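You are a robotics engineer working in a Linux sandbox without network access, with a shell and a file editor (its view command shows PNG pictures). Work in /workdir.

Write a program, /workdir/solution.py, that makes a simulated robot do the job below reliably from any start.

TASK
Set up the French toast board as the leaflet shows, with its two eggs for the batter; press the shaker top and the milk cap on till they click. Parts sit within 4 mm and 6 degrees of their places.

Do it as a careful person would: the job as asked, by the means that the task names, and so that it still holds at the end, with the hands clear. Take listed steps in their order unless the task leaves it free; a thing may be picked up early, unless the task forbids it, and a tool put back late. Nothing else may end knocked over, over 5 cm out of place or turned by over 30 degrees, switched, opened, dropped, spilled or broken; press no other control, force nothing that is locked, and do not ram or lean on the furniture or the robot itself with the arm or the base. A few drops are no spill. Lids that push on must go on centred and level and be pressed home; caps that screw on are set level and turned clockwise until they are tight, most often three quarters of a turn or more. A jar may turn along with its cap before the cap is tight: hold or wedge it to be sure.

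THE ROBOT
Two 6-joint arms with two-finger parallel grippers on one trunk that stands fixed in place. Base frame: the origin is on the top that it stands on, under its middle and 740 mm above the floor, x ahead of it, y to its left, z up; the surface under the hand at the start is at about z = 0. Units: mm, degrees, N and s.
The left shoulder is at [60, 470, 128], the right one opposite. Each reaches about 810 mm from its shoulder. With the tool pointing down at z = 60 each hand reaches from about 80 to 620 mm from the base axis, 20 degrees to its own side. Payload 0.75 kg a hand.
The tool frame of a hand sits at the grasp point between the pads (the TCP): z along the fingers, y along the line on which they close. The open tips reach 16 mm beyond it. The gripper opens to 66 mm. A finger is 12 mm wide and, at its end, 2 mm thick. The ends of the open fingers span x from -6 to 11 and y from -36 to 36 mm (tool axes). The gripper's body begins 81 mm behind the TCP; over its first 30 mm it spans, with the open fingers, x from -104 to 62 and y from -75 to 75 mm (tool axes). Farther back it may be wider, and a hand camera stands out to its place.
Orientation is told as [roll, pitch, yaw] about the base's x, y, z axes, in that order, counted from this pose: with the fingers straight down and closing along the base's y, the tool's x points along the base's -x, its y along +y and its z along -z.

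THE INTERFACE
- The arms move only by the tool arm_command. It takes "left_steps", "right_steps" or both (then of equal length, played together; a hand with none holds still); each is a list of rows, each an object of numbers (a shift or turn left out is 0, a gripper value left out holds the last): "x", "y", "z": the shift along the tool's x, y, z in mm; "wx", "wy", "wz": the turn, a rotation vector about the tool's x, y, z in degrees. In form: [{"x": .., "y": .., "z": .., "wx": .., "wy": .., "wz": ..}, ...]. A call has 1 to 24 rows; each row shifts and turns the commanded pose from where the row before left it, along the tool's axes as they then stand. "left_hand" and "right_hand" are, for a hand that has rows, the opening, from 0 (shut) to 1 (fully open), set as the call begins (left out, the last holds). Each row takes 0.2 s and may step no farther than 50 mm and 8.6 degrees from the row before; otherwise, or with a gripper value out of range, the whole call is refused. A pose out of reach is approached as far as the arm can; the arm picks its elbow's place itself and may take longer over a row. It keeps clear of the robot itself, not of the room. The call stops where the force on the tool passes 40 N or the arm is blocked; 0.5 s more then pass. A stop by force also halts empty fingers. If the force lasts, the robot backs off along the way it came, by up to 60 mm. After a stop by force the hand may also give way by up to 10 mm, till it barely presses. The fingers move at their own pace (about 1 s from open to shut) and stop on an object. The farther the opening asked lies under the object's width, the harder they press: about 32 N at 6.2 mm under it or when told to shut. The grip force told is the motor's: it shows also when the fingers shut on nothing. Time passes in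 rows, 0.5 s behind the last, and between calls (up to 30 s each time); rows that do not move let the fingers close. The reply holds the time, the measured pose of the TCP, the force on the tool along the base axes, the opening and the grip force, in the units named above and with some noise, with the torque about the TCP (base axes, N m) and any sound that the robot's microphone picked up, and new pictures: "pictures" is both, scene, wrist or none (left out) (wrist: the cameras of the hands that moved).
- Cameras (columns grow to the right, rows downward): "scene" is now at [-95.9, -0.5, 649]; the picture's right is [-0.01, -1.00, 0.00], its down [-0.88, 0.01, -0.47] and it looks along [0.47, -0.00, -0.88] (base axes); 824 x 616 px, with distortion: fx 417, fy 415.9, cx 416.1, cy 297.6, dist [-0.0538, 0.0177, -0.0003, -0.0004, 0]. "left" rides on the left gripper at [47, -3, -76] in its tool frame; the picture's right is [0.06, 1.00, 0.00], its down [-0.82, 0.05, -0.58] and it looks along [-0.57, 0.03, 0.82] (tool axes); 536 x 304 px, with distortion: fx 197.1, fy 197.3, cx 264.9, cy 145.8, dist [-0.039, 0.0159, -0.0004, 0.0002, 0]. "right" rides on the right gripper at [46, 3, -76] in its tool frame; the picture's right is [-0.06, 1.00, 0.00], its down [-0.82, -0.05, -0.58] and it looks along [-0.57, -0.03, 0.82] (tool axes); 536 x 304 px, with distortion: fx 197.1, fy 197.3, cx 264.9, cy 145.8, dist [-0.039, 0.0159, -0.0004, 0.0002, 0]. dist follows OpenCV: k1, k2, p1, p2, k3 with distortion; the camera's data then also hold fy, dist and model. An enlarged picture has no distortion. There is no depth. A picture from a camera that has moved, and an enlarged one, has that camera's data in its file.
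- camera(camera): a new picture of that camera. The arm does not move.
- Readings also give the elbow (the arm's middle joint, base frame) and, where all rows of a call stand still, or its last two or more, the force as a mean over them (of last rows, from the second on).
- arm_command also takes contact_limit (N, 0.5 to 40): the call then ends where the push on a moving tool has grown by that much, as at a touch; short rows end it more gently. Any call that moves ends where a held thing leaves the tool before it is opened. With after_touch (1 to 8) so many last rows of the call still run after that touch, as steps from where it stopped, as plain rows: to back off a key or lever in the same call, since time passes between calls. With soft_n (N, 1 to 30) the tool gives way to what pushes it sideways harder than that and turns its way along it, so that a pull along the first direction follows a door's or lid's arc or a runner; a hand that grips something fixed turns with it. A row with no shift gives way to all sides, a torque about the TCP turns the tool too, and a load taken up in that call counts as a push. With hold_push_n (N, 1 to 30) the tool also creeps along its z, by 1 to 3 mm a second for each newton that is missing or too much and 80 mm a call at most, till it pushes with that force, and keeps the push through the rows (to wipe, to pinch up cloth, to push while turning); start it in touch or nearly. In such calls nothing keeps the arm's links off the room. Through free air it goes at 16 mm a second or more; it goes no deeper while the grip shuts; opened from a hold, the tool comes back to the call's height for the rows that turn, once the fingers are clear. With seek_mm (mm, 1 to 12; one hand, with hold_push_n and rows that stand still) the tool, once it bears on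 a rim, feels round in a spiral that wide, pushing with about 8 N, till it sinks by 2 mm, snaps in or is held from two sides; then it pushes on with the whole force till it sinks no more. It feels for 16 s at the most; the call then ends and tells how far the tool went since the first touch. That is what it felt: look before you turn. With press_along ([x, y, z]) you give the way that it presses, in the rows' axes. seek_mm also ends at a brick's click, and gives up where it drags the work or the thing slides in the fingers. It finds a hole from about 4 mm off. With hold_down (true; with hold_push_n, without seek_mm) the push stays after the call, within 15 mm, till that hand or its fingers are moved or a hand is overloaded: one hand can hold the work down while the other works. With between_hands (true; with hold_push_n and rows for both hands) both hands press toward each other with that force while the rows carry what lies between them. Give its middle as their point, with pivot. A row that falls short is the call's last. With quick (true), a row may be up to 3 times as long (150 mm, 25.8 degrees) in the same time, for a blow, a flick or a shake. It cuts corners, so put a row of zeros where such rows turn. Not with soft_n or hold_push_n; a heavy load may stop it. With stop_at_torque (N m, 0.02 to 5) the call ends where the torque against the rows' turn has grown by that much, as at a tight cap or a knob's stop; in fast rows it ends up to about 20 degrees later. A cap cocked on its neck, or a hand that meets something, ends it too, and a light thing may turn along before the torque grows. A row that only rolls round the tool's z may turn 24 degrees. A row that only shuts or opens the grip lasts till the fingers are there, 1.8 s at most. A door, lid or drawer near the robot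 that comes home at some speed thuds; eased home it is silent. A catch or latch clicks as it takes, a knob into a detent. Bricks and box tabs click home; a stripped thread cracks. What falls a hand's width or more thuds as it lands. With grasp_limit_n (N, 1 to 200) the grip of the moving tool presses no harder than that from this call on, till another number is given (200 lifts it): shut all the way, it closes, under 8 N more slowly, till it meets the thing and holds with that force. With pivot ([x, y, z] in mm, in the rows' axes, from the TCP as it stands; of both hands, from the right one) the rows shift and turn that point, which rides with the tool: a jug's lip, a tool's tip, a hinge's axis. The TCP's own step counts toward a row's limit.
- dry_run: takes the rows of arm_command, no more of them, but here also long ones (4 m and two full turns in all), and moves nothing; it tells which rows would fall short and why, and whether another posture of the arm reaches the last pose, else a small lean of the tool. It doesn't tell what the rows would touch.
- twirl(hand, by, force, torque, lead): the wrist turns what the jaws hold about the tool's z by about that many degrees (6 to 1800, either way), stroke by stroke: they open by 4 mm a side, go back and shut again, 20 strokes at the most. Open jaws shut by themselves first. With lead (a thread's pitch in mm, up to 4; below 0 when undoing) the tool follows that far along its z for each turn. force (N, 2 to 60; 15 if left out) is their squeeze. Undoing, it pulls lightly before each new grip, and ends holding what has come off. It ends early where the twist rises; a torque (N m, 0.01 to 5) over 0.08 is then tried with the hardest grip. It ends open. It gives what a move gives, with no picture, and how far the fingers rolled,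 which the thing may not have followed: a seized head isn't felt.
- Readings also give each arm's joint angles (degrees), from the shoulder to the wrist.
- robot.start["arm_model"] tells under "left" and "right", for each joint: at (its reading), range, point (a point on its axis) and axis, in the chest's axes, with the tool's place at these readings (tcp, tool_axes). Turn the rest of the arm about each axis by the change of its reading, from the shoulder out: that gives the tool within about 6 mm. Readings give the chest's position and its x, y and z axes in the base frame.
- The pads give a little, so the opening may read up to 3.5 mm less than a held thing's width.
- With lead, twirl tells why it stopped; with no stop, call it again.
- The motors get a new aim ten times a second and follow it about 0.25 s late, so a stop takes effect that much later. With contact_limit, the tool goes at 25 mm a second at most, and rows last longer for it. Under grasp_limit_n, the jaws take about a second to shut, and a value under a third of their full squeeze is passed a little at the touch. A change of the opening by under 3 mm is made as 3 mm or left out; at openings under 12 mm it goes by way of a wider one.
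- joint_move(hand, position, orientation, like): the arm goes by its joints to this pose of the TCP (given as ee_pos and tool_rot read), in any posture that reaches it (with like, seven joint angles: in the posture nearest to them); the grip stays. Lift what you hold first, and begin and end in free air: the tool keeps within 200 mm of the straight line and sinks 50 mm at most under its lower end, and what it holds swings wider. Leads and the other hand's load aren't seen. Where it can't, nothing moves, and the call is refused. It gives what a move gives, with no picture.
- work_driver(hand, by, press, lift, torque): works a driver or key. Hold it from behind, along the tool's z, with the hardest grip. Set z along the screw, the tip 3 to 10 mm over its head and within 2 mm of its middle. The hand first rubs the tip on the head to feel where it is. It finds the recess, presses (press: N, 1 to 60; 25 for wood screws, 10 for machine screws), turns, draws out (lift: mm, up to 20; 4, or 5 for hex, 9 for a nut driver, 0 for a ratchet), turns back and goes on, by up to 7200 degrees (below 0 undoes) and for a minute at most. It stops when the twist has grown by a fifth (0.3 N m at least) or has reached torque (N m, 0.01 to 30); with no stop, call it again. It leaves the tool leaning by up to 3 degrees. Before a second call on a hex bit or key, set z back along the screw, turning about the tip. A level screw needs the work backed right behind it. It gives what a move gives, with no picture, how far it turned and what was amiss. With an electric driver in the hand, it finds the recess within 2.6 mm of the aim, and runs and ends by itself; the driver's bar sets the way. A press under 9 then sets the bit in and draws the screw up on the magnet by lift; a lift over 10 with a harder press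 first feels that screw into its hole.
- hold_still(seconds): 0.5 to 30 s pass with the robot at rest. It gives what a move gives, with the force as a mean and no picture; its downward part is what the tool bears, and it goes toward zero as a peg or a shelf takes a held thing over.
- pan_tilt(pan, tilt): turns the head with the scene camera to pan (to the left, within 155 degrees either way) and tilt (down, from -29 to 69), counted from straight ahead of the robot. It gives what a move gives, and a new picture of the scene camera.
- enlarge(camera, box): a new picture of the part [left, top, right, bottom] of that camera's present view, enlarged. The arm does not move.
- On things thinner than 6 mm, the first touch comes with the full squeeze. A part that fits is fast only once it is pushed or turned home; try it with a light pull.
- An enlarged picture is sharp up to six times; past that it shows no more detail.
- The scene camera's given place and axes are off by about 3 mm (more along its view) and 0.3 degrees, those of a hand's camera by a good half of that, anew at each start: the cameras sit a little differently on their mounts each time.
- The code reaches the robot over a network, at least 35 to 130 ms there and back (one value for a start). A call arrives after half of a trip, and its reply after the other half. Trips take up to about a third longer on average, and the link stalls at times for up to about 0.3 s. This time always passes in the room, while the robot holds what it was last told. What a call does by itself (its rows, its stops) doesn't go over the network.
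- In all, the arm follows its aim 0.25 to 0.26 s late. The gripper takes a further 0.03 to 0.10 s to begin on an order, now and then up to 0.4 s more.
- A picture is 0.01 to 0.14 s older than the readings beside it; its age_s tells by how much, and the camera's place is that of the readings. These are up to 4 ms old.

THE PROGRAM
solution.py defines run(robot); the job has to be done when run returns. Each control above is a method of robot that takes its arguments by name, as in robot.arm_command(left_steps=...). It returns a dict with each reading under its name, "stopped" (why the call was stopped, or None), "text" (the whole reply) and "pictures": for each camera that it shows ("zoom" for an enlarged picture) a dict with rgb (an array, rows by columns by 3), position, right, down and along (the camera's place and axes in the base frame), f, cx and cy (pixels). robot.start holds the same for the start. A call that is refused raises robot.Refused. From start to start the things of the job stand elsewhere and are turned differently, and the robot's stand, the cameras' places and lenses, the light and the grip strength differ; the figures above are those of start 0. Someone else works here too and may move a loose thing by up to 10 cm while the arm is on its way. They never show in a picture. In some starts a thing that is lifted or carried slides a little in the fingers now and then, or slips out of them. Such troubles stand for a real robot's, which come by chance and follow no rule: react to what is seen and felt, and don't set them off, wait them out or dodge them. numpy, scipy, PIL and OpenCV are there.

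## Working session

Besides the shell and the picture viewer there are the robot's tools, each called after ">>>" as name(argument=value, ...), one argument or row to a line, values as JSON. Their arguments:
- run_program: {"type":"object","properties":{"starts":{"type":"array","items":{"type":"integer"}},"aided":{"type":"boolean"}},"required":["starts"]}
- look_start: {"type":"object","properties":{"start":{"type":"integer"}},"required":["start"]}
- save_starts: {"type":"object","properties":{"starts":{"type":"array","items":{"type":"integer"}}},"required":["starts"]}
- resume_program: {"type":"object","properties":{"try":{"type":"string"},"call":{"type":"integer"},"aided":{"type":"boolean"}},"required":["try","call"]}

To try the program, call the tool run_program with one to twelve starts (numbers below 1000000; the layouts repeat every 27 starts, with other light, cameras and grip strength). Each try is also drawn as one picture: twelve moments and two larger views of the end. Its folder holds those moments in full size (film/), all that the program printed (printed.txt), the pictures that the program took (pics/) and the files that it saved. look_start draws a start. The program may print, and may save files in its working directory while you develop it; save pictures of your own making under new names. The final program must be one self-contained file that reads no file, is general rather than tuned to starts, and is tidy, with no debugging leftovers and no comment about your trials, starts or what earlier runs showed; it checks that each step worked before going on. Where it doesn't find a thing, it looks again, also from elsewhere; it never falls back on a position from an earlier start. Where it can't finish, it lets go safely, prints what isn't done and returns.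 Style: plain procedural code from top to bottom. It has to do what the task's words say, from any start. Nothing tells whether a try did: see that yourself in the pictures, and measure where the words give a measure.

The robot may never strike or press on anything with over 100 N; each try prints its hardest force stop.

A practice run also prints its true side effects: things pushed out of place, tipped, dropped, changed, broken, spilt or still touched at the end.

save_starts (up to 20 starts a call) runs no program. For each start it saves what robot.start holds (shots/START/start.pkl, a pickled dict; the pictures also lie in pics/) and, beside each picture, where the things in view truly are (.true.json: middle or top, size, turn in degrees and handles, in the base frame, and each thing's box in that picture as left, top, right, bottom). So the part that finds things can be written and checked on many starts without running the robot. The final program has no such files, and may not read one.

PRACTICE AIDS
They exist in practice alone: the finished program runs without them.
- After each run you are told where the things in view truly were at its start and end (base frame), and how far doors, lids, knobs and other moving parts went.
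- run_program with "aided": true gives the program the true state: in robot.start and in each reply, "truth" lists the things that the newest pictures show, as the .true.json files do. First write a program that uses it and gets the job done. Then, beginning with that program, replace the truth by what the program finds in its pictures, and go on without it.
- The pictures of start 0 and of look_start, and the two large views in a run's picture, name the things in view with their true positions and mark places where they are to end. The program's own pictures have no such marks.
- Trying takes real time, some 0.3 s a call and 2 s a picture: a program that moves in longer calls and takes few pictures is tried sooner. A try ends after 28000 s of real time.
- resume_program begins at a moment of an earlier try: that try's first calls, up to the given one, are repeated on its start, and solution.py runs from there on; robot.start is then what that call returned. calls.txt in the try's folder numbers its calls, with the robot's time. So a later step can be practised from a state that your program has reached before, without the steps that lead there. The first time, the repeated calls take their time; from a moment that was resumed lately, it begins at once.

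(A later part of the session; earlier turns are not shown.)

View /workdir/runs/034_start211/film.png

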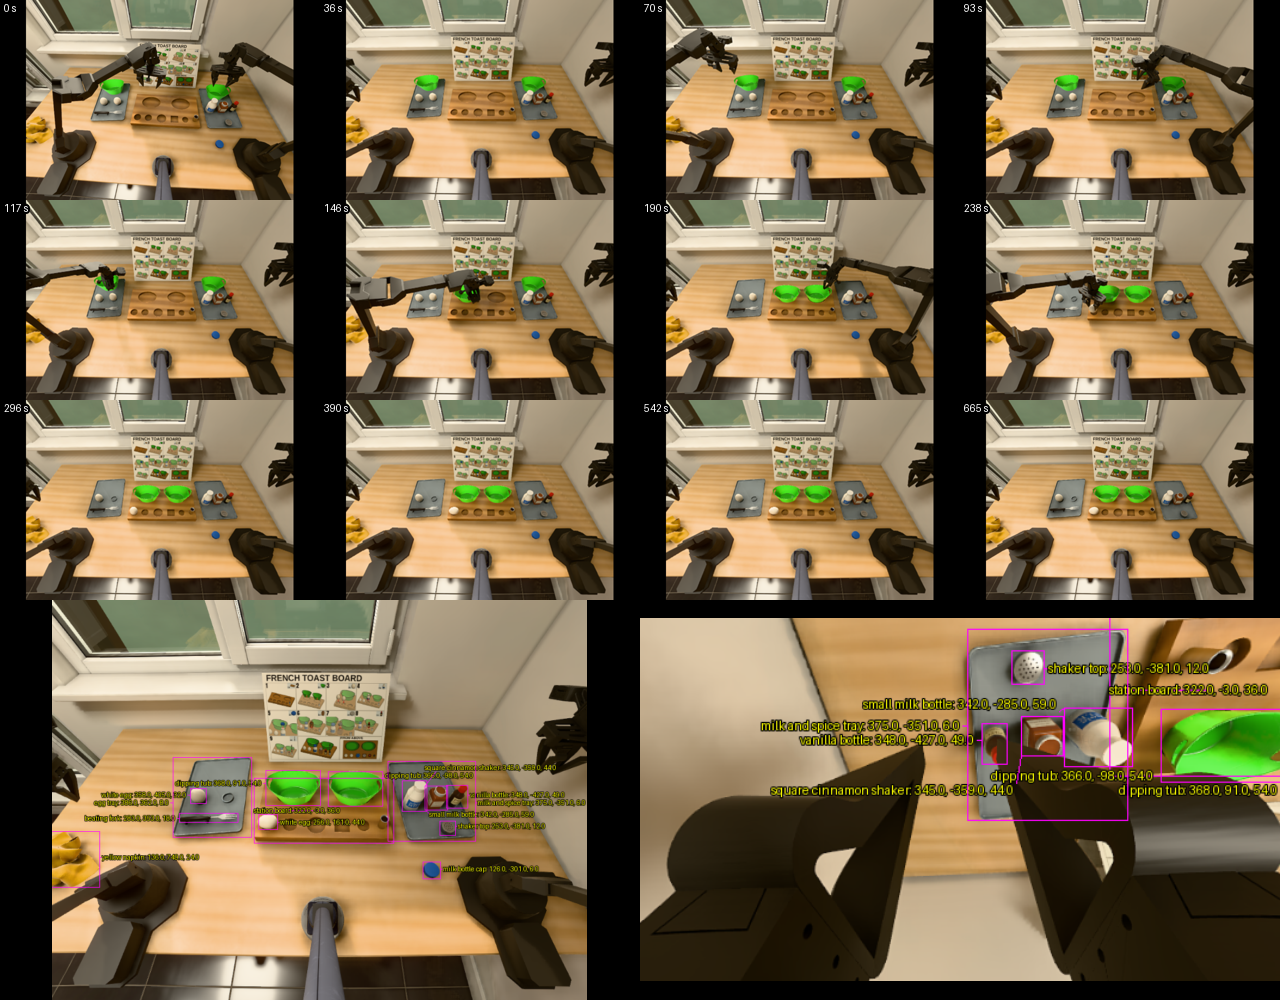

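```bash
cd /workdir; cat dev/src/7_plan.py; ls runs/034_start211; ls runs/034_start211/pics | tail -30
```

```text
# Keeping clear. The room is a map of heights, and hands come and go from above.

CELL, CORNER, MAP_SIZE = 2.5, np.array([-400, -900]), np.array([520, 720])
MARGINS = (2.5, 7.5, 15)
MAST = shape(blocks=[lathe((62, 0), (62, 35)), lathe((50, 35), (50, 105)),
                     np.vstack([ring(34, 100, (-8, 0)), ring(34, 650, (-130, 0))])])
# The arms stay out of the room behind the board, where the leaflet leans, and beside the right arm
BEHIND = shape(blocks=[np.vstack([box((0, 350), (-270, 270), (0,)), box((160, 350), (-270, 270), (280,))])])
BESIDE = shape(blocks=[box((-390, 880), (-890, -597), (0, 900))])


def cells(points):
    return np.clip(np.round((points[..., :2] - CORNER) / CELL).astype(int), 0, MAP_SIZE - 1)


def height_at(heights, points):
    return heights[tuple(np.moveaxis(cells(points), -1, 0))]


def relief(bodies):
    heights = np.zeros(MAP_SIZE, np.float32)
    for form, frame in bodies:
        for line in form.lines:
            points = apply(frame, line)
            np.maximum.at(heights, tuple(cells(points).T), points[:, 2])
        for solid in form.solids:
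            corners = cells(apply(frame, solid.points))
            window = tuple(slice(low, high + 1) for low, high in zip(corners.min(0), corners.max(0)))
            spots = np.moveaxis(np.mgrid[window], 0, -1) * CELL + CORNER
            planes = solid.planes @ inverse(frame)
            upward = planes[:, 2] > 0
            levels = -(spots @ planes[:, :2].T + planes[:, 3]) / (planes[:, 2] + np.where(upward, 1e-6, -1e-6))
            top, bottom = levels[..., upward].min(-1), levels[..., ~upward].max(-1)
            heights[window] = np.maximum(heights[window], np.where(top > bottom, top, 0))
    return heights


def widened(heights):
    sizes = [2 * round(margin / CELL) + 1 for margin in MARGINS]
    return [cv2.dilate(heights, cv2.getStructuringElement(cv2.MORPH_ELLIPSE, (size, size))) for size in sizes]


def with_bodies(maps, bodies):
    return np.maximum(maps, widened(relief(bodies)))


def obstacles(job, but=None):
    """Height maps of all but this thing, widened by each of the margins."""
    corners = np.zeros((1, 3)) if job.board.pose is None else apply(job.board.pose, BOARD.lines[0])
    behind = pose([max(corners[:, 0].max() + 20, 490), corners[:, 1].mean(), 0])
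    fixed = [(MAST, np.eye(4)), (BESIDE, np.eye(4)), (BEHIND, behind)]
    unseen = [(part.kind.form, seat_pose(part)) for part in job.parts
              if part.tried and part.pose is None and part is not but and part.base.pose is not None]
    return widened(relief(known_bodies(job, but) + fixed + unseen + [arm_bodies(arm)[0] for arm in job.arms]))


def wire(solids, spacing):
    """Points spread over the edges of these convex sets of points."""
    points = []
    for corners in solids:
        for a, b, _ in corners[ConvexHull(corners).simplices][:, [[0, 1, 2], [1, 2, 0], [2, 0, 1]]].reshape(-1, 3, 3):
            points.append(np.linspace(a, b, int(np.linalg.norm(b - a) / spacing * 2) + 2))
    points = np.vstack(points)
    return points[np.unique(points // spacing, axis=0, return_index=True)[1]]


BODY_WIRE = wire(GRIPPER_BODY, 10)
LINK_WIRES = [wire([solid.points for solid in link.solids], 25) for link in (UPPER_ARM, FOREARM)]


def hand_wire(*gaps):
    """Points on the fingers at these openings."""
    solids = [finger for gap in gaps for finger in fingers(gap)]
    return np.vstack([*solids, wire(solids, 4)])


def within_limits(joints, slack=0):
    return ((joints > LIMITS[:, 0] - slack) & (joints < LIMITS[:, 1] + slack)).all()


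def room_at(arm, joints, cloud, maps, above):
    """By how many of the margins the arm keeps clear, with the cloud this far above things."""
    if not within_limits(joints):
        return 0
    upper, fore, _ = links(arm, joints + arm.errors[:6])
    tool = true_tool(arm, joints, arm.errors)
    points = np.vstack([apply(tool, cloud) - [0, 0, above], apply(tool, BODY_WIRE) - [0, 0, above + 5],
                        apply(upper, LINK_WIRES[0]), apply(fore, LINK_WIRES[1])])
    at = tuple(cells(points).T)
    return sum((heights[at] < points[:, 2]).all() for heights in maps)


def strain(arm, tool, cloud, maps):
    """How awkward it is to come straight down to this tool pose; infinite if it can't be done."""
    joints, above = joints_for(arm, tool), joints_for(arm, raised(tool, 60))
    room = room_at(arm, joints, cloud, maps, 0.5)
    if not room or joints[2] < 32 or not room_at(arm, above, cloud, maps, 0.5):
        return np.inf
    spare, stretch = np.minimum(joints - LIMITS[:, 0], LIMITS[:, 1] - joints), max(45 - above[2], 0)
    return (tilt(-tool[:3, 2]) / 40) ** 2 + (3, 1, 0)[room - 1] + np.exp(-spare / 15).sum() * 2 + (stretch / 4) ** 2


def can_swing(arm, tool, cloud, maps, above):
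    """Whether the way by the joints between this pose and the park is clear, at first by so much."""
    first, last = joints_for(arm, tool), joints_for(arm, arm.park)
    return all(room_at(arm, first + share * (last - first), cloud, maps, min(above + 300 * share, 25)) >= 2
               for share in np.linspace(0, 1, 30) ** 1.5)


def way_in(arm, tool, cloud, maps):
    """A pose above this one to which the arm can swing from its park, or None."""
    tools = (raised(tool, height) for height in range(50, 220, 20))
    return next((tool for tool in tools if can_swing(arm, tool, cloud, maps, 25)), None)


def way_out(arm, tool, cloud, maps, bodies):
    """The poses by which the open hand leaves these bodies, so that it can swing to its park, or None."""
    crowded = with_bodies(maps, bodies)
    for back, above in product((raised(tool @ pose([0, 0, -40]), 8), raised(tool, 30)), (25, 5)):
        if all(room_at(arm, joints_for(arm, step), cloud, maps, 0) for step in between(tool, back, (0.3, 0.6, 1))):
            for height in range(20, 200, 20):
                if can_swing(arm, raised(back, height), cloud, crowded, above):
                    return [back, raised(back, height)]
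    return None


def level_ways(arm, start, end, may_tumble):
    """Lines of poses from start to end: straight, bowed to either side, and by the joints."""
    shares = np.linspace(0, 1, 36)
    line, side = between(start, end, shares), unit(np.cross([0, 0, 1], (end - start)[:3, 3]))
    ways = [line]
    for bow, phases in product((40, -40, 90, -90, 160, -160), (shares, shares ** 2, (1 - shares) ** 2)):
        ways.append([pose(side * bow * np.sin(np.pi * phase)) @ tool for phase, tool in zip(phases, line)])
    if may_tumble:
        path = np.linspace(*(joints_for(arm, raised(tool, 40)) for tool in (start, end)), len(shares))
        ways.append([raised(true_tool(arm, joints, arm.errors), -40) for joints in path])
    return ways


def lifted(way, cloud, maps):
    """The line of poses, raised no more than it takes for the hand and its load to pass over things."""
    points = np.array([apply(tool, np.vstack([cloud, BODY_WIRE])) for tool in way])
    marks = milestones(way)
    near, wide = ((height_at(heights, points) + 16 - points[..., 2]).max(1) for heights in maps[1:])
    needs = np.maximum(np.where(np.minimum(marks, marks[-1] - marks) < 25, near, wide), 20)
    lifts = (needs - 0.8 * np.maximum(np.abs(marks - marks[:, None]) - 15, 0)).max(1)
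    return [raised(tool, lift) for tool, lift in zip(way, lifts)]


def way_across(arm, start, end, cloud, maps, may_tumble):
    """A clear path for the loaded tool from above the start to above the end, or None. It keeps low."""
    def exposure(way):
        frames = [start, *way, end]
        return np.diff(milestones(frames)) @ [(apply(tool, cloud)[:, 2].min() + 20) ** 2 for tool in frames[1:]]

    for way in sorted((lifted(way, cloud, maps) for way in level_ways(arm, start, end, may_tumble)), key=exposure):
        joints = np.array([joints_for(arm, tool) for tool in way])
        smooth = np.abs(np.diff(joints, axis=0)).max() < 25
        if smooth and all(room_at(arm, angles, cloud, maps, 10) >= 2 for angles in joints):
            return [way[0], *paced(way)]
    return None


def misturn(sort, angle):
    """By how much a thing that is turned by this angle differs in its turn from one that isn't."""
    return min(angle % sort.period, -angle % sort.period) if sort.period else 0


def count_near(tool, others):
    return sum(span(tool, other) < 100 for other in others)


def move_options(job, thing, origin, seat, grips, cloud, maps):
    """The arms, grips and turns at the seat that can be had, the easiest and best turned first."""
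    sort, options = thing.kind, []
    worst = max(misturn(sort, heading(inverse(seat) @ origin)) - 10, 0) if in_place(origin, seat) else 90
    yaws = [yaw for yaw in range(0, 360, 15 if sort.spins else sort.period) if misturn(sort, yaw) <= worst]
    for arm in job.arms:
        strains = {}
        for grip in grips:
            start = origin @ grip
            failed = count_near(start, thing.failures)
            first = strain(arm, start, cloud, maps) + 4 * failed if failed < 3 else np.inf
            for yaw in yaws if first < np.inf else ():
                end = seat @ yawed(yaw) @ grip
                key = (end.round(1) + 0).tobytes()
                if key not in strains:
                    strains[key] = strain(arm, end, cloud, maps)
                wrong = misturn(sort, yaw)
                swept = np.abs(joints_for(arm, end) - joints_for(arm, start))[3:].max()
                options.append((first + strains[key] + swept / 100 + 8 * (wrong > 0) + wrong / 5, arm, grip, yaw))
    return [option[1:] for option in sorted(options, key=lambda option: option[0]) if option[0] < np.inf]


def tipped(job, seat, shift, depth, lean):
    """A square foot over this seat, leaning on one corner, which is so far shifted and sunk into the hole."""
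    way = job.board.pose[:3, :3] @ [1, -1, 0]
    twist = [*(shift * way[:2]), BOARD_TOP - HOLE_FLOOR - depth, *(lean * unit(np.cross([0, 0, 1], way)))]
    return motion(np.array(twist), seat[:3, 3] + 20.8 * way) @ seat


def in_place(frame, seat):
    """Whether a thing with this pose sits on this seat, however it is turned about its own axis."""
    offset = inverse(seat) @ frame
    return np.linalg.norm(offset[:2, 3]) < 3.7 and abs(offset[2, 3]) < 4 and tilt(offset[:3, 2]) < 6


def plan_move(job, thing, origin, seat, final=True, holds=None):
    """The arm, grip and ways that bring the thing from this pose to this seat, or None."""
    form, maps = thing.kind.form, obstacles(job, thing)
    origin = raised(origin, max(-apply(origin, form.points)[:, 2].min(), 0))
    crowded = with_bodies(maps, [(form, origin)])
    load = wire([solid.points for solid in form.solids] + [form.points], 8)
    tips = final and thing.name == "shaker"
    for (width, grips), spare in product(holds or holds_for(thing.kind, origin), (22, 11)):
        gap = min(max(width, 10) + spare, 66)
        cloud, comes, tries = hand_wire(gap, (gap + width) / 2, width), {}, 0
        for arm, grip, yaw in move_options(job, thing, origin, seat, grips, cloud, maps):
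            start, goal, key = origin @ grip, seat @ yawed(yaw), (arm.name, id(grip))
            if key not in comes:
                comes[key] = way_in(arm, start, cloud, crowded) if in_reach(job, arm, start) else None
            if comes[key] is None or tips and strain(arm, tipped(job, goal, 0, 3, 12) @ grip, cloud, maps) == np.inf:
                continue
            if in_place(origin, seat):
                across = paced([raised(start, 2), raised(goal @ grip, 2)])
                across *= all(room_at(arm, joints_for(arm, tool), cloud, maps, 0) for tool in across)
            else:
                loaded = np.vstack([hand_wire(width), apply(inverse(grip), load)])
                across = way_across(arm, start, goal @ grip, loaded, maps, tilt(origin[:3, 2]) > 45)
            if across and way_out(arm, goal @ grip, cloud, maps, [(form, goal)]) and in_reach(job, arm, goal @ grip):
                return Record(arm=arm, grip=grip, width=width, gap=gap, origin=origin, goal=goal, come=comes[key],
                              across=across, tips=tips, entry=thing.entry if final else 8)
            tries += 1
            if tries == 60:
                break
    return None


def relay_spots(job, thing, seat):
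    """Poses at which the thing can be left for a new grip: an egg askew in its hole, others on the table."""
    sort, heights = thing.kind, obstacles(job, thing)[-1]
    if sort.form is EGG:
        return tumbled(sort, seat, (30, 60, 90, 120), 45)
    best = []
    for lean in (sort.rests[0][0], *(sort.falls[-1:] if tilt(thing.pose[:3, 2]) > 45 else ())):
        spots = [pose(spot) @ resting(sort, lean, yaw) for spot in box(range(140, 470, 50), range(-350, 351, 50), (0,))
                 for yaw in (range(0, 360, 45) if lean else (heading(seat),))]
        spots = [spot for spot in spots if not height_at(heights, apply(spot, sort.form.points)).any()]
        best += sorted(spots, key=lambda spot: np.linalg.norm(apply(spot, sort.mark) - [250, 0, 0]))[:100]
    return best


def plan_relay(job, thing, seat, holds=None):
    """A move to a spot from where the thing can be brought to this seat, or None.
    Best is a spot where that still holds if the thing lands a little askew."""
    nudges = np.array([(1, 1, 0, 0, 0, 1), (-1, -1, 0, 0, 0, 1), (1, -1, 0, 0, 0, -1), (-1, 1, 0, 0, 0, -1)]) * 8
    second_best = None
    for spot in relay_spots(job, thing, seat):
        plan = plan_move(job, thing, spot, seat) and plan_move(job, thing, thing.pose, spot, False, holds)
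        askew = [motion(nudge, apply(spot, thing.kind.mark)) @ spot @ yawed(nudge[0]) for nudge in nudges]
        if plan and all(plan_move(job, thing, frame, seat) for frame in askew):
            return plan
        second_best = second_best or plan
    return second_best


def plan_press(job, lid):
    """The arm and the pose in the lid's frame at which its shut fingers bear on the lid, or None."""
    maps, cloud = obstacles(job, lid), hand_wire(0)
    options = [(strain(arm, lid.pose @ grip, cloud, maps) + 2 * count_near(lid.pose @ grip, lid.presses), arm, grip)
               for arm in job.arms for grip in press_grips(lid.kind.form.points[:, 2].max())]
    for cost, arm, grip in sorted(options, key=lambda option: option[0]):
        come = way_in(arm, lid.pose @ grip, cloud, maps) if cost < np.inf else None
        if come is not None and in_reach(job, arm, lid.pose @ grip):
            return Record(arm=arm, grip=grip, come=come)
    return None


calls.txt
film
film.png
pics
printed.txt
solution.py
354_zoom.json
354_zoom.png
355_zoom.json
355_zoom.png
356_zoom.json
356_zoom.png
357_zoom.json
357_zoom.png
359_zoom.json
359_zoom.png
360_zoom.json
360_zoom.png
361_zoom.json
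361_zoom.png
362_zoom.json
362_zoom.png
363_zoom.json
363_zoom.png
364_zoom.json
364_zoom.png
365_zoom.json
365_zoom.png
366_zoom.json
366_zoom.png
368_zoom.json
368_zoom.png
369_zoom.json
369_zoom.png
370_zoom.json
370_zoom.png
```

```bash
cd /workdir; cat dev/src/8_act.py
```

```text
def attempt(job, action, *arguments):
    """Carries the action out, and tells whether it went as planned."""
    try:
        action(job, *arguments)
    except (Setback, job.robot.Refused) as trouble:
        print(f"Setback: {trouble}")
        return False
    return True


def insist(job, action, *arguments):
    return any(attempt(job, action, *arguments) for _ in range(3))


# Looking with the hands

def look_at(job, arm, point, swivel, slant, distances, but=None):
    """The hand's view of this point from above, or None if the arm can't get there. It ends parked."""
    maps, cloud = obstacles(job), hand_wire(66)
    outward = np.degrees(np.arctan2(*(point - arm.shoulder)[1::-1]))
    attitude = turn([0, 0, outward + swivel]) @ turn([0, -slant, 0]) @ DOWN
    for distance in distances:
        above = way_in(arm, pose(point - distance * attitude @ unit(np.array([-0.3, 0, 1])), attitude), cloud, maps)
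        if above is not None:
            view = hand_view(job, arm, but) if attempt(job, swing, arm, above) else None
            insist(job, park, arm)
            return view
    return None


def look_at_board(job, arm):
    """Finds the arm's errors from views of the board in several postures."""
    for swivel, slant in ((0, 10), (45, 25), (-45, 25)):
        look_at(job, arm, apply(job.board.pose, [0, 0, BOARD_TOP]), swivel, slant, (150, 180, 210))


def measure(job, thing):
    """Finds where the thing has come to rest, from the scene camera and the hands' last views."""
    if thing.pose is None:
        return
    views = [close_view(job, thing, thing.pose), *thing.glimpses]
    fit = fit_thing(job, thing, thing.pose, views, 2.5, 2.5, 2.5, thing.kind.play)
    if fit.trust > 0.55:
        thing.pose, thing.lean, thing.glimpses = fit.pose, KNOWN_LEAN, []
    else:
        thing.pose, thing.lean = None, ANY_LEAN


def look_closer(job, thing):
    """Makes sure how a thing lies that may have fallen, with the nearer hand's camera."""
    middle = apply(thing.pose, thing.kind.middle)
    for arm in sorted(job.arms, key=lambda arm: np.linalg.norm(middle - arm.shoulder)):
        view = look_at(job, arm, middle, 0, 15, (60, 110), thing)
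        if view:
            views = [view, close_view(job, thing, thing.pose)]
            fit = refine(job, thing, thing.pose, views, ANY_LEAN, False)
            thing.pose, thing.lean = (fit.pose, KNOWN_LEAN) if fit.trust > 0.55 else (None, ANY_LEAN)
            return


def look_from_elsewhere(job):
    """Searches with the hands' cameras for the things that the scene camera doesn't show."""
    for arm in job.arms:
        for angle, reach in ((0, 240), (30, 300), (60, 340), (75, 280)):
            missing = [thing for thing in job.things if thing.pose is None]
            tool = pose(arm.shoulder) @ yawed(-arm.side * angle) @ pose([reach, 0, 140], DOWN)
            if missing and can_swing(arm, tool, hand_wire(66), obstacles(job), 25):
                view = attempt(job, swing, arm, tool) and hand_view(job, arm)
                insist(job, park, arm)
                for thing in missing if view else ():
                    search(job, thing, [view], False)


def spot(job, arm, thing, with_scene=False):
    """Makes sure where the resting thing is, with the hand's camera and if need be the scene camera too."""
    before, views = thing.pose, [hand_view(job, arm, thing)]
    if with_scene:
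        views.append(close_view(job, thing, before))
    fit = fit_thing(job, thing, before, views, 3, 2.5 + with_scene, 0.5 + thing.lean / 3, 2)
    shift = np.linalg.norm((fit.pose - before) @ [*thing.kind.mark, 1])
    if fit.trust > 0.55 and shift < 6 or fit.trust > 0.48 and shift < 2.5 and with_scene:
        thing.pose = fit.pose
    elif not with_scene:
        spot(job, arm, thing, True)
    else:
        thing.pose = fit.pose if fit.trust > 0.55 else None
        raise Setback(f"the {thing.name} is not where it was")


def reachable_goal(thing, plan):
    """The goal, spun no more than it takes for the arm to get there with the thing as it is now held."""
    for yaw in sorted(range(-45, 46, 3), key=abs) if thing.kind.spins else (0,):
        tool = plan.goal @ yawed(yaw) @ inverse(plan.arm.held)
        if all(within_limits(joints_for(plan.arm, raised(tool, height)), 3) for height in (0, plan.entry + 13)):
            return plan.goal @ yawed(yaw)
    raise Setback(f"the {thing.name} has slid so that its place is out of reach")


def check_hold(job, thing, plan):
    """Measures with both cameras how the thing sits in the fingers. An egg that has rolled
    there is to go in as it is, and is righted afterwards."""
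    arm = plan.arm
    views = [hand_view(job, arm, thing)]
    guess = tool_pose(arm) @ arm.held
    views.append(close_view(job, thing, guess))
    spin = thing.kind.play
    fit = fit_thing(job, thing, guess, views, 2.5, 3, 3, spin)
    if fit.share < 0.65:
        slid = fit_thing(job, thing, guess, views, 6, 9, 10, 3 * spin)
        slid = fit_thing(job, thing, slid.pose, views, 2.5, 3, 3, spin)
        if slid.share > fit.share + 0.12:
            fit = slid
    if fit.trust < 0.55:
        fit = max(fit, fit_thing(job, thing, guess, views[:1], 2.5, 3, 3, spin), key=lambda fit: fit.trust)
    if fit.trust < 0.42:
        raise Setback(f"the {thing.name} is not in the hand as it should be")
    before, arm.held = arm.held, inverse(tool_pose(arm)) @ fit.pose
    rolled = inverse(before) @ arm.held
    if thing.kind.form is EGG and tilt(rolled[:3, 2]) > 12:
        plan.goal = plan.goal @ motion(np.r_[0, 0, 0, turn_of(rolled)], thing.kind.middle)
    plan.goal = reachable_goal(thing, plan)


# Moving things

def height_over(arm, tool):
    return (tool_pose(arm) - tool)[2, 3]


def lower(job, arm, tool, rim=20):
    """Feels the way straight down toward this pose till the hand bears; gives how far above it that is.
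    Above the height of the rim, a halt is taken for the joints' friction for longer."""
    heights, sags, forces = [height_over(arm, tool)], [arm.sag], []
    while heights[-1] > -6:
        reply = follow(job, arm, [raised(tool, heights[-1] - depth) for depth in (1.5, 3)], 0.5)
        heights.append(height_over(arm, tool))
        sags.append(arm.sag)
        forces.append(reply[f"{arm.name}_wrist_force"][2])
        patience = 2 if heights[-1] < 2 else 4 if heights[-1] < rim + 2.5 else 10
        stuck = len(heights) > patience and heights[-1 - patience] - heights[-1] < 0.5 * patience
        if stuck or forces[-1] > (np.median(forces[:3]) + 4.5 if heights[-1] < 2 else 16):
            arm.sag = sags[-1 - (patience if stuck else 1)]
            break
    follow(job, arm, [raised(tool, heights[-1])], 0)
    return heights[-1]


def pick(job, thing, plan):
    arm = plan.arm
    set_fingers(job, arm, plan.gap)
    swing(job, arm, plan.come)
    spot(job, arm, thing)
    glide(job, arm, raised(thing.pose @ plan.grip, 45))
    settle(job, arm, raised(thing.pose @ plan.grip, 42), 1.5)
    spot(job, arm, thing)
    glide(job, arm, raised(thing.pose @ plan.grip, 3), 4, contact_limit=14)
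    spot(job, arm, thing)
    settle(job, arm, thing.pose @ plan.grip, 1)
    held = inverse(tool_pose(arm)) @ thing.pose
    if np.linalg.norm((held @ plan.grip)[:3, 3]) > 4:
        raise Setback(f"the fingers don't get to the {thing.name}")
    set_fingers(job, arm, 0, thing.kind.squeeze)
    if not max(plan.width - 5, 0.5) < arm.gap < plan.width + 1.5:
        raise Setback(f"the fingers haven't closed on the {thing.name} alone")
    arm.held, arm.least_gap = held, arm.gap / 3
    plan.origin, thing.pose, thing.lean = thing.pose, None, ANY_LEAN


def tip_in(job, arm, seat):
    """Dips a corner of the square foot into its hole, draws it against the walls, and rights it."""
    def tool(shift, depth, lean):
        return tipped(job, seat, shift, depth, lean) @ inverse(arm.held)

    glide(job, arm, tool(-3, -8, 12), 10)
    for depth in (-4, 0, 3.2):
        settle(job, arm, tool(-3, depth, 12), 1)
    follow(job, arm, paced([tool(-3, 3.2, 12), tool(3, 3.2, 12)], 2)
           + between(tool(3, 3.2, 12), tool(3, 5, 0), eased(8)), 0)


def put(job, thing, plan):
    arm = plan.arm
    glide(job, arm, plan.across[0], 10)
    follow(job, arm, plan.across[1:])
    if in_place(plan.origin, plan.goal):
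        lower(job, arm, plan.goal @ inverse(arm.held))
        return
    check_hold(job, thing, plan)
    for _ in range(3):
        glide(job, arm, raised(plan.goal, plan.entry + 13) @ inverse(arm.held), 10)
        settle(job, arm, raised(plan.goal, plan.entry + 11) @ inverse(arm.held), 2)
        check_hold(job, thing, plan)
        if plan.tips:
            tip_in(job, arm, plan.goal)
        if lower(job, arm, plan.goal @ inverse(arm.held), plan.entry) < plan.entry - 4:
            return
    raise Setback(f"the {thing.name} doesn't go in")


def put_back(job, plan):
    arm = plan.arm
    if arm.held is None:
        return
    nearest = min(range(len(plan.across)), key=lambda k: np.abs(plan.across[k] - tool_pose(arm)).max())
    glide(job, arm, plan.across[nearest], 10)
    follow(job, arm, plan.across[nearest::-1])
    glide(job, arm, raised(plan.origin, 20) @ inverse(arm.held), 8)
    lower(job, arm, plan.origin @ inverse(arm.held))


def let_go(job, thing, plan):
    arm = plan.arm
    thing.last = tool_pose(arm)
    if arm.held is not None:
        thing.pose, arm.held = tool_pose(arm) @ arm.held, None
    set_fingers(job, arm, plan.gap)


def withdraw(job, arm, thing):
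    """Takes the empty hand out from among the things, looks back at this one, and parks."""
    tool, there = tool_pose(arm), [] if thing.pose is None else [body(thing)]
    way = way_out(arm, tool, hand_wire(arm.gap), obstacles(job, thing), there)
    for waypoint in way or [raised(tool, np.clip(260 - tool[2, 3], 0, 150))]:
        glide(job, arm, waypoint, 10)
    thing.glimpses = [hand_view(job, arm, thing)]
    park(job, arm)


def move(job, thing):
    seat = seat_pose(thing)
    plan = plan_move(job, thing, thing.pose, seat)
    thing.twists += in_place(thing.pose, seat)
    if plan is None and in_place(thing.pose, seat):
        raise Setback(f"there is no way to turn the {thing.name} in its place")
    plan, spare = plan or plan_relay(job, thing, seat), thing.kind.spare_holds
    if plan is None and spare:
        plan = plan_move(job, thing, thing.pose, seat, True, spare) or plan_relay(job, thing, seat, spare)
    if plan is None:
        thing.pose, thing.failures = None, []
        raise Setback(f"there is no way to bring the {thing.name} to its place")
    clicks = job.clicks
    if attempt(job, pick, thing, plan) and attempt(job, put, thing, plan):
        let_go(job, thing, plan)
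        thing.pose = raised(thing.pose, min((plan.goal - thing.pose)[2, 3] + 1, 0))
        thing.tried, thing.clicked = True, job.clicks > clicks
    else:
        thing.failures.append(plan.origin @ plan.grip)
        insist(job, put_back, plan)
        let_go(job, thing, plan)
    insist(job, withdraw, plan.arm, thing)
    measure(job, thing)


def push_home(job, lid, plan):
    """Pushes with shut fingers straight down on the lid, ever harder, till it clicks."""
    arm, clicks = plan.arm, job.clicks
    set_fingers(job, arm, 0, 20)
    swing(job, arm, plan.come)
    glide(job, arm, raised(lid.pose @ plan.grip, 40))
    spot(job, arm, lid)
    tool = lid.pose @ plan.grip
    glide(job, arm, raised(tool, 12), 8)
    settle(job, arm, raised(tool, 10), 1.5)
    if lower(job, arm, tool) < -4:
        raise Setback(f"the fingers have missed the {lid.name}")
    rest = arm.sag
    rates = [true_tool(arm, arm.joints + nudge, arm.errors) - tool_pose(arm) for nudge in np.eye(6) / 100]
    give = -np.degrees(np.degrees(100 * np.array(rates)[:, 2, 3]) / STIFFNESS)
    try:
        for _ in range(24):
            arm.sag = arm.sag + 2.5 * give
            reply = follow(job, arm, [raised(tool, height_over(arm, tool))], 0.5)
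            if job.clicks > clicks or reply[f"{arm.name}_wrist_force"][2] > 37 or height_over(arm, tool) < -12:
                break
    finally:
        arm.sag = rest
    follow(job, arm, [raised(tool, height_over(arm, tool) + 2)], 0)


def press(job, lid):
    plan = plan_press(job, lid)
    if plan is None:
        raise Setback(f"there is no way to press the {lid.name}")
    clicks = job.clicks
    lid.presses.append(lid.pose @ plan.grip)
    attempt(job, push_home, lid, plan)
    lid.clicked = job.clicks > clicks
    insist(job, withdraw, plan.arm, lid)
    measure(job, lid)


# The job

# The leaflet's steps: the part, what it sits on, its place there, and how deep it goes in
LEAFLET = [
    *(("tub", "board", (*at, HOLE_FLOOR), 14) for at in OVALS),
    *(("egg", "board", (*at, HOLE_FLOOR), 14) for at in EGG_HOLES),
    ("milk", "board", (*MILK_HOLE, HOLE_FLOOR), 14),
    ("cap", "milk", (0, 0, 101.3), 9),
    ("shaker", "board", (*SQUARE_HOLE, HOLE_FLOOR), 14),
    ("top", "shaker", (0, 0, 67), 12),
    ("vanilla", "board", (*VANILLA_HOLE, HOLE_FLOOR), 14),
    ("fork", "board", (*TUBE, BOARD_TOP), 42),
]


def make_thing(name, **more):
    """Lean is how far its tilt is in doubt, glimpses are views of it from the hand that left it."""
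    return Record(name=name, kind=KINDS[name], pose=None, lean=KNOWN_LEAN, glimpses=[], last=None, tried=False, **more)


def make_job(robot):
    job = Record(robot=robot, level=np.eye(4), clicks=0, parts=[],
                 board=make_thing("board"), trays=[make_thing("tray"), make_thing("tray")],
                 arms=[make_arm("left", 1, [200, 560, 260]), make_arm("right", -1, [250, -480, 300])])
    for name, on, place, entry in LEAFLET:
        base = next(thing for thing in [job.board, *job.parts] if thing.name == on)
        job.parts.append(make_thing(name, base=base, seat=pose(place), entry=entry, clicked=False,
                                    attempts=0, twists=0, failures=[], presses=[]))
    job.things = [job.board, *job.trays, *job.parts]
    return job


def share_out(job):
    """Gives each of two like parts the nearer of their places."""
    for one, other in zip(job.parts, job.parts[1:]):
        if one.name == other.name and one.pose is not None and other.pose is not None:
            ways = np.sqrt([[np.linalg.norm((part.pose - seat_pose(owner))[:3, 3]) for owner in (one, other)]
                            for part in (one, other)])
            if ways[0, 1] + ways[1, 0] < ways[0, 0] + ways[1, 1]:
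                one.pose, one.lean, other.pose, other.lean = other.pose, other.lean, one.pose, one.lean


def is_seated(part):
    """Whether the part is in its place. One that fits there at any turn is trued up a few times at most."""
    if part.pose is None or seat_pose(part) is None or not in_place(part.pose, seat_pose(part)):
        return False
    offset = inverse(seat_pose(part)) @ part.pose
    true = misturn(part.kind, heading(offset)) < 5 and np.linalg.norm(apply(offset, part.kind.middle)[:2]) < 3.7
    return true or part.kind.spins and part.twists > 3


def is_done(job, part):
    return is_seated(part) and (part.clicked or part.base is job.board)


def work(job):
    """Takes the steps in their order, each till it is done; gives the parts that aren't."""
    while True:
        for part in job.parts:
            if part.pose is not None and part.lean == ANY_LEAN:
                look_closer(job, part)
        share_out(job)
        todo = [part for part in job.parts if not is_done(job, part)]
        if not todo or todo[0].attempts == 12:
            return todo
        part = todo[0]
        if part.pose is None or seat_pose(part) is None or job.board.pose is None:
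            survey(job)
            look_from_elsewhere(job)
        else:
            attempt(job, press if is_seated(part) else move, part)
            survey(job)
        part.attempts += 1


def run(robot):
    job = make_job(robot)
    read(job, robot.start)
    for arm in job.arms:
        insist(job, park, arm)
    job.whole = robot.pan_tilt(pan=0, tilt=54)["pictures"]["scene"]
    survey(job)
    if job.board.pose is None:
        look_from_elsewhere(job)
    if job.board.pose is None:
        print("Nothing is done: the board was not found.")
        return
    for arm in job.arms:
        look_at_board(job, arm)
    look_from_elsewhere(job)
    left = work(job)
    print("Not done: " + ", ".join(part.name for part in left) if left else "The board is set up.")
```

```bash
cd /workdir/dev; cat replay.py; echo ------; cat harness.py; echo -----; cat testplan.py; echo ----; cat base.py; cat restore.py
```

```text
import sys,pickle,json,glob,time,os
sys.path.insert(0,'/workdir/dev')
from parts1 import true_pose
exec(''.join(open(f).read() for f in sorted(glob.glob('/workdir/dev/src/[1-8]_*.py'))))
np.set_printoptions(linewidth=200, suppress=True, precision=2)
def load(run):
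    f=open(f'/workdir/runs/{run}/log.pkl','rb'); L={}
    while True:
        try: n,name,kw,r=pickle.load(f); L[n]=(name,kw,r)
        except EOFError: return L
def view_of(run,L,n,corr=np.eye(4)):
    p=dict(L[n][2]['pictures']['zoom']); p['rgb']=cv2.imread(sorted(glob.glob(f'/workdir/runs/{run}/pics/*_zoom.png'),key=lambda f:int(f.split('/')[-1].split('_')[0]))[sum(L[k][0]=='enlarge' for k in L if k<n)])[...,::-1]
    return make_view(p,corr)
def draw(v,P,col=(0,255,255),im=None):
    im=np.clip(v.image-25,0,255).astype(np.uint8)[...,::-1].copy() if im is None else im
    for a,b in project(v,np.array(P,float)): cv2.circle(im,(int(a*16),int(b*16)),14,col,-1,cv2.LINE_AA,4)
    return im
------


# ---- development harness ----
import sys as _sys, time as _time, pickle as _pickle
_sys.path.insert(0, '/workdir/dev')
np.set_printoptions(linewidth=220, suppress=True, precision=2)
_D = Record(out=None, job=None, n=0, t0=_time.time(), truth=[], pic=0)
def dbg(*a): print(f"[{_D.n}]", *a, file=_D.out, flush=True)
class _Log:
    def __init__(s, robot):
        s._r = robot; s.start = robot.start; s.Refused = robot.Refused; s._f = open('log.pkl', 'wb'); s._put('start', {}, robot.start)
    def _put(s, name, kw, r):
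        q = dict(r); q['pictures'] = {c: {k: v for k, v in p.items() if k != 'rgb'} for c, p in r.get('pictures', {}).items()}
        _pickle.dump((_D.n, name, kw, q), s._f); s._f.flush()
        if r.get('pictures'): _D.truth = r.get('truth', []); _D.pic += 1
        if r.get('stopped'): dbg('STOPPED', r['stopped'])
        for k in r:
            if 'sound' in k or 'heard' in k or 'click' in k: dbg('SOUND', r[k], 'F', r['left_wrist_force'], r['right_wrist_force'])
    def __getattr__(s, name):
        def call(**kw):
            _D.n += 1
            r = getattr(s._r, name)(**kw); s._put(name, kw, r); return r
        return call
_TN = {'board': 'station board', 'tub': 'dipping tub', 'vanilla': 'vanilla bottle', 'cap': 'milk bottle cap', 'shaker': 'square cinnamon shaker', 'milk': 'small milk bottle', 'egg': 'white egg', 'fork': 'beating fork', 'top': 'shaker top', 'tray': 'tray'}
_MID = {'board': 36, 'tub': 38.5, 'vanilla': 44.5, 'cap': 6.2, 'shaker': 39.5, 'milk': 55, 'egg': 28, 'fork': 88, 'top': 8.2, 'tray': 6}
def _truth(thing):
    c = apply(thing.pose, [0, 0, _MID[thing.name]]); ts = [t for t in _D.truth if _TN[thing.name] in t['name'] and 'centre' in t]
    if not ts: return ''
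    t = min(ts, key=lambda t: np.linalg.norm(c - t['centre']))
    return f"| e-t {(c - t['centre']).round(1)} yaw {t.get('yaw')} tilt {t.get('tilt')} z {t.get('foot_top_z')[0]}"
def _overlay(tag, views, bodies, others):
    ims = []
    for v in views:
        im = np.clip(v.image - 25, 0, 255).astype(np.uint8)
        P, n, _ = edge_points(v, bodies, others, 6)
        if len(P):
            uv = project(v, P); r, g = edge_offsets(v, uv, n, 2); ok = (np.abs(r) < 1.2) & (alignment(v.grain, uv, n) > 0.1)
            for (a, b), k in zip(uv, ok): cv2.circle(im, (int(a * 16), int(b * 16)), 14, (0, 255, 255) if k else (255, 0, 255), -1, cv2.LINE_AA, 4)
        ims.append(cv2.resize(im, (int(im.shape[1] * 400 / im.shape[0]), 400), interpolation=cv2.INTER_AREA if im.shape[0] > 400 else cv2.INTER_CUBIC))
    cv2.imwrite(f'o{_D.n:04d}_{tag}.jpg', np.hstack(ims)[..., ::-1], [1, 88])
def _wrap(name):
    def deco(f):
        g = globals()[name]; globals()[name] = lambda *a, **k: f(g, *a, **k)
    return deco
@_wrap('match')
def _(g, views, bodies, others, pivot, spread):
    f = _D.fit = g(views, bodies, others, pivot, spread)
    _overlay('cal' if spread.shape[1] > 6 else 'fit', views, [(s, getattr(f, 'change', np.eye(4)) @ T) for s, T in bodies], others)
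    f.twist = spread @ f.amounts if f.count else None
    return f
@_wrap('fit_thing')
def _(g, job, thing, guess, views, *a, **k):
    r = g(job, thing, guess, views, *a, **k); f = _D.fit; t = Record(name=thing.name, pose=r.pose)
    dbg('  fit', _sys._getframe(3 if _sys._getframe(2).f_code.co_name == 'refine' else 2).f_code.co_name, thing.name, len(views), f'share {r.share:.2f}/{f.outline:.2f} n {f.count} d', None if f.twist is None else f.twist.round(1), r.pose[:3, 3].round(1), f'yaw {heading(r.pose):.1f} tilt {tilt(r.pose[:3,2]):.1f}', _truth(t))
    return r
@_wrap('hand_view')
def _(g, job, arm, *a, **k):
    v = g(job, arm, *a, **k); f = _D.fit
    dbg('  cal', arm.name, f'share {f.share:.2f} n {f.count} d', None if f.twist is None else f.twist.round(1), 'off', arm.errors[:6].round(1))
    return v
@_wrap('likeness')
def _(g, job, thing, views):
    r = g(job, thing, views); _D.hm.append(f'{thing.name[:3]} {r:.2f}'); return r
@_wrap('in_reach')
def _(g, job, arm, tool):
    r = g(job, arm, tool)
    if not r: dbg('  unreachable', arm.name, tool[:3, 3].round(), joints_for(arm, tool).round())
    return r
@_wrap('survey')
def _(g, job):
    _D.hm = []; g(job); dbg('SURVEY', *_D.hm)
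    for p in job.parts:
        if p.tried and p.pose is not None and seat_pose(p) is not None and (p is _D.part or not is_seated(p)):
            dbg('SEAT', p.name, twist_of(inverse(seat_pose(p)) @ p.pose, np.zeros(3)).round(1), is_seated(p), p.clicked)
_D.part = None
@_wrap('plan_move')
def _(g, job, thing, origin, *a, **k):
    t = _time.time(); p = g(job, thing, origin, *a, **k); _D.part = thing
    if _sys._getframe(2).f_code.co_name == 'plan_relay' and (p is None or origin is not thing.pose): return p
    dbg('PLAN', thing.name, None if p is None else f"{p.arm.name} gap {p.gap} tilt {tilt(-(origin @ p.grip)[:3,2]):.0f} q {joints_for(p.arm, origin @ p.grip).round()} -> {joints_for(p.arm, p.goal @ p.grip).round()}", f'{_time.time()-t:.1f}s total {_time.time()-_D.t0:.0f}s pics {_D.pic}')
    _D.goal = None if p is None else p.goal
    return p
@_wrap('follow')
def _(g, job, arm, path, *a, **k):
    r = g(job, arm, path, *a, **k); T = tool_pose(arm)
    if arm.held is None: dbg('    go', len(path), 'miss', twist_of(T @ inverse(path[-1]), path[-1][:3, 3]).round(1), f'z {T[2,3]:.1f} F', np.array(r[arm.name + '_wrist_force']))
    else: dbg('    go', len(path), 'part-goal', twist_of(T @ arm.held @ inverse(_D.goal), _D.goal[:3, 3]).round(1), 'F', np.array(r[arm.name + '_wrist_force']), 'gap', arm.gap)
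    return r
@_wrap('lower')
def _(g, *a):
    h = g(*a); dbg('  LOWER', round(h, 1)); return h
@_wrap('set_fingers')
def _(g, job, arm, *a, **k):
    r = g(job, arm, *a, **k); dbg('  fingers', a, 'gap', arm.gap, 'force', r[arm.name + '_grasp_force']); return r
@_wrap('share_out')
def _(g, job):
    _pickle.dump(dict(n=_D.n, job={k: v for k, v in vars(job).items() if k not in ('robot', 'arms', 'things', 'parts', 'board', 'trays')},
        items=[{k: v for k, v in vars(x).items() if k not in ('kind', 'base', 'seat', 'entry')} for x in job.arms + job.things]), open(f'state{_D.n}.pkl', 'wb'))
    g(job)
def print(*a, _p=print, **k):
    _p(*a, **k)
    if 'file' not in k and _D.out: _p(f'[{_D.n}] PRINT', *a, file=_D.out, flush=True)
@_wrap('run')
def _(g, robot):
    _D.out = open('debug.txt', 'w')
    try:
        if robot.start['time'] > 0:
            path = open('/workdir/dev/resume.txt').read().strip(); st = _pickle.load(open(path, 'rb')); _D.n = st['n']
            job = make_job(_Log(robot)); vars(job).update(st['job'])
            for a, b in zip(job.arms + job.things, st['items']): vars(a).update(b)
            for t in job.things: t.attempts = min(getattr(t, 'attempts', 0), 1); t.last = (t.pose if t.last is None else t.last)
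            exec(open('/workdir/dev/resume_extra.txt').read())
            dbg('RESUMED', path, [p.name for p in work(job)])
        else: g(_Log(robot))
    finally: dbg('END', f'{_time.time()-_D.t0:.0f}s pics {_D.pic}')
-----
import sys,pickle,json,glob,time
sys.path.insert(0,'/workdir/dev')
from parts1 import true_pose
exec(''.join(open(f).read() for f in sorted(glob.glob('/workdir/dev/src/[1-7]_*.py'))))
np.set_printoptions(linewidth=200, suppress=True, precision=2)
NAMES={'station board':'board','egg tray':'tray','milk and spice tray':'tray','dipping tub':'tub','vanilla bottle':'vanilla','milk bottle cap':'cap','square cinnamon shaker':'shaker','small milk bottle':'milk','white egg':'egg','beating fork':'fork','shaker top':'top'}
def in_reach(*a): return True
def layout(s):
    tr=json.load(open(glob.glob(f'/workdir/shots/{s}/pics/*scene.true.json')[0])); tr=tr if isinstance(tr,list) else tr['things']
    job=Record(arms=[make_arm('left',1,[200,560,260]),make_arm('right',-1,[250,-480,300])])
    job.things=[Record(name=NAMES[t['name']],kind=KINDS[NAMES[t['name']]],pose=true_pose(t),failures=[],entry=14) for t in tr if t['name'] in NAMES]
    job.board=job.things[0]; job.parts=[]
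    for a in job.arms: a.joints=joints_for(a,a.park); a.gap=66
    return job
def steps_of(job):
    B=job.things[0].pose; by=lambda n:[t for t in job.things if t.name==n]
    steps=[]
    for n,ats in (('tub',OVALS),('egg',EGG_HOLES)):
        ps=[B@pose([*a,16]) for a in ats]; th=by(n)
        if sum(((t.pose-p)[:2,3]**2).sum()**.25 for t,p in zip(th,ps))>sum(((t.pose-p)[:2,3]**2).sum()**.25 for t,p in zip(th[::-1],ps)): th=th[::-1]
        steps+=list(zip(th,ps))
    for n,a,z in (('milk',MILK_HOLE,16),('cap',MILK_HOLE,117),('shaker',SQUARE_HOLE,16),('top',SQUARE_HOLE,83),('vanilla',VANILLA_HOLE,16),('fork',TUBE,30)): steps.append((by(n)[0],B@pose([*a,z])))
    return steps
if __name__=='__main__':
  for s in eval(sys.argv[1]):
    job=layout(s); t0=time.time(); line=[]
    for t,p in steps_of(job):
        for rep in range(3):
            pl=plan_move(job,t,t.pose,p)
            if pl is None:
                pl=plan_relay(job,t,p)
                if pl is None: line.append(t.name[:4]+':NONE'); break
                line.append(f'RELAY{pl.goal[:2,3].round()}{pl.arm.name[0]}'); t.pose=pl.goal; continue
            line.append(f"{t.name[:4]}:{pl.arm.name[0]}{tilt(-(t.pose@pl.grip)[:3,2]):.0f}"+(f"/{tilt(-(pl.goal@pl.grip)[:3,2]):.0f}" if t.name=='fork' else '')+('!' if pl.gap<pl.width+20 else '')+f"^{max(apply(T@inverse(pl.grip),t.kind.form.points)[:,2].min() for T in pl.across):.0f}"); t.pose=pl.goal
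            if not t.kind.period or round(heading(inverse(p)@pl.goal))%t.kind.period==0: break
        t.pose=p
    print(s,round(heading(job.board.pose)),*line,round(time.time()-t0),flush=True)
----
import numpy as np, pickle, cv2
from scipy.spatial.transform import Rotation as Rot
np.set_printoptions(linewidth=200, suppress=True, precision=2)
DOWN = np.diag([-1.0, 1.0, -1.0])
SIDE = {"left": 1, "right": -1}
def turn(v): return Rot.from_rotvec(np.radians(np.asarray(v,float))).as_matrix()
def rotvec(R): return np.degrees(Rot.from_matrix(R).as_rotvec())
def pose(p=(0,0,0), R=np.eye(3)):
    T=np.eye(4); T[:3,:3]=R; T[:3,3]=p; return T
def inv(T): return pose(-T[:3,:3].T@T[:3,3], T[:3,:3].T)
def apply(T,P): return np.asarray(P,float)@T[:3,:3].T+T[:3,3]
def rpy2R(o): return Rot.from_euler('xyz',o,degrees=True).as_matrix()@DOWN
def R2rpy(R): return Rot.from_matrix(R@DOWN).as_euler('xyz',degrees=True)
def read_pose(r,h): return pose(r[h+'_ee_pos'], rpy2R(r[h+'_tool_rot']))
def joints(r,h): return np.array(r[h+'_joint angles'])[[0,1,3,4,5,6]]
def slant(az,tilt,roll=0): return turn([0,0,az])@turn([0,-tilt,0])@DOWN@turn([0,0,roll])
def fk(h,q,all=False):
    s=SIDE[h]
    T=pose([60,470*s,128],turn([0,0,-s*q[0]])); L=[T]
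    T=T@pose(R=turn([0,q[1],0])); L.append(T)
    T=T@pose([59.55,0,300],turn([0,q[2],0])); L.append(T)
    T=T@pose([0,0,300],turn([0,0,-s*q[3]])); L.append(T)
    T=T@pose(R=turn([0,q[4],0])); L.append(T)
    T=T@pose(R=turn([0,0,-s*q[5]]))@pose([0,0,199.7]); L.append(T)
    return L if all else T
class Log:
    def __init__(s,robot,name='log.pkl'):
        s._r=robot; s.start=robot.start; s.Refused=robot.Refused; s._f=open(name,'wb'); s._n=0
        s._put('start',{},robot.start)
    def _put(s,name,kw,r):
        q=dict(r); q['pictures']={c:{k:v for k,v in p.items() if k!='rgb'} for c,p in r['pictures'].items()}
        pickle.dump((s._n,name,kw,q),s._f); s._f.flush()
    def __getattr__(s,name):
        def call(**kw):
            s._n+=1
            r=getattr(s._r,name)(**kw); s._put(name,kw,r); return r
        return call
def load(run):
    import glob,os
    from PIL import Image
    out=[]
    f=open(glob.glob(run+'/**/log.pkl',recursive=True)[0],'rb')
    while True:
        try: out.append(pickle.load(f))
        except EOFError: break
    files=sorted(glob.glob(run+'/pics/*.png'),key=lambda f:int(os.path.basename(f).split('_')[0]))
    for n,name,kw,r in out:
        for c,p in r['pictures'].items():
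            f=next(f for f in files if f.endswith('_'+c+'.png')); files.remove(f); p['file']=f
    return out
def rgb(p):
    from PIL import Image
    if 'rgb' not in p: p['rgb']=np.array(Image.open(p['file']).convert('RGB'))
    return p['rgb']
LIMITS = np.array([[-175, 175], [-104, 70], [2, 178], [-175, 175], [-105, 126], [-175, 175]], float)
def ik(h,T):
    s=SIDE[h]
    w=T[:3,3]-199.7*T[:3,2]-[60,470*s,128]
    r=np.hypot(w[0],w[1]); d=np.linalg.norm(w)
    if d>605: return None
    az=np.degrees(np.arctan2(w[1],w[0]))
    bend=np.degrees(np.arccos(np.clip((d*d-305.85**2-300**2)/(2*305.85*300),-1,1)))
    up=np.degrees(np.arctan2(r,w[2])-np.arctan2(300*np.sin(np.radians(bend)),305.85+300*np.cos(np.radians(bend))))
    q1=up-11.23; q2=bend+11.23
    R=(turn([0,0,az])@turn([0,q1+q2,0])).T@T[:3,:3]
    a,b,c=Rot.from_matrix(R).as_euler('ZYZ',degrees=True)
    return np.array([-s*az,q1,q2,-s*a,b,-s*c])
exec(open('/workdir/dev/replay.py').read())
def restore(run,n):
    st=pickle.load(open(f'/workdir/runs/{run}/state{n}.pkl','rb'))
    job=make_job(None); vars(job).update(st['job'])
    for a,b in zip(job.arms+job.things,st['items']): vars(a).update(b)
    return job
```

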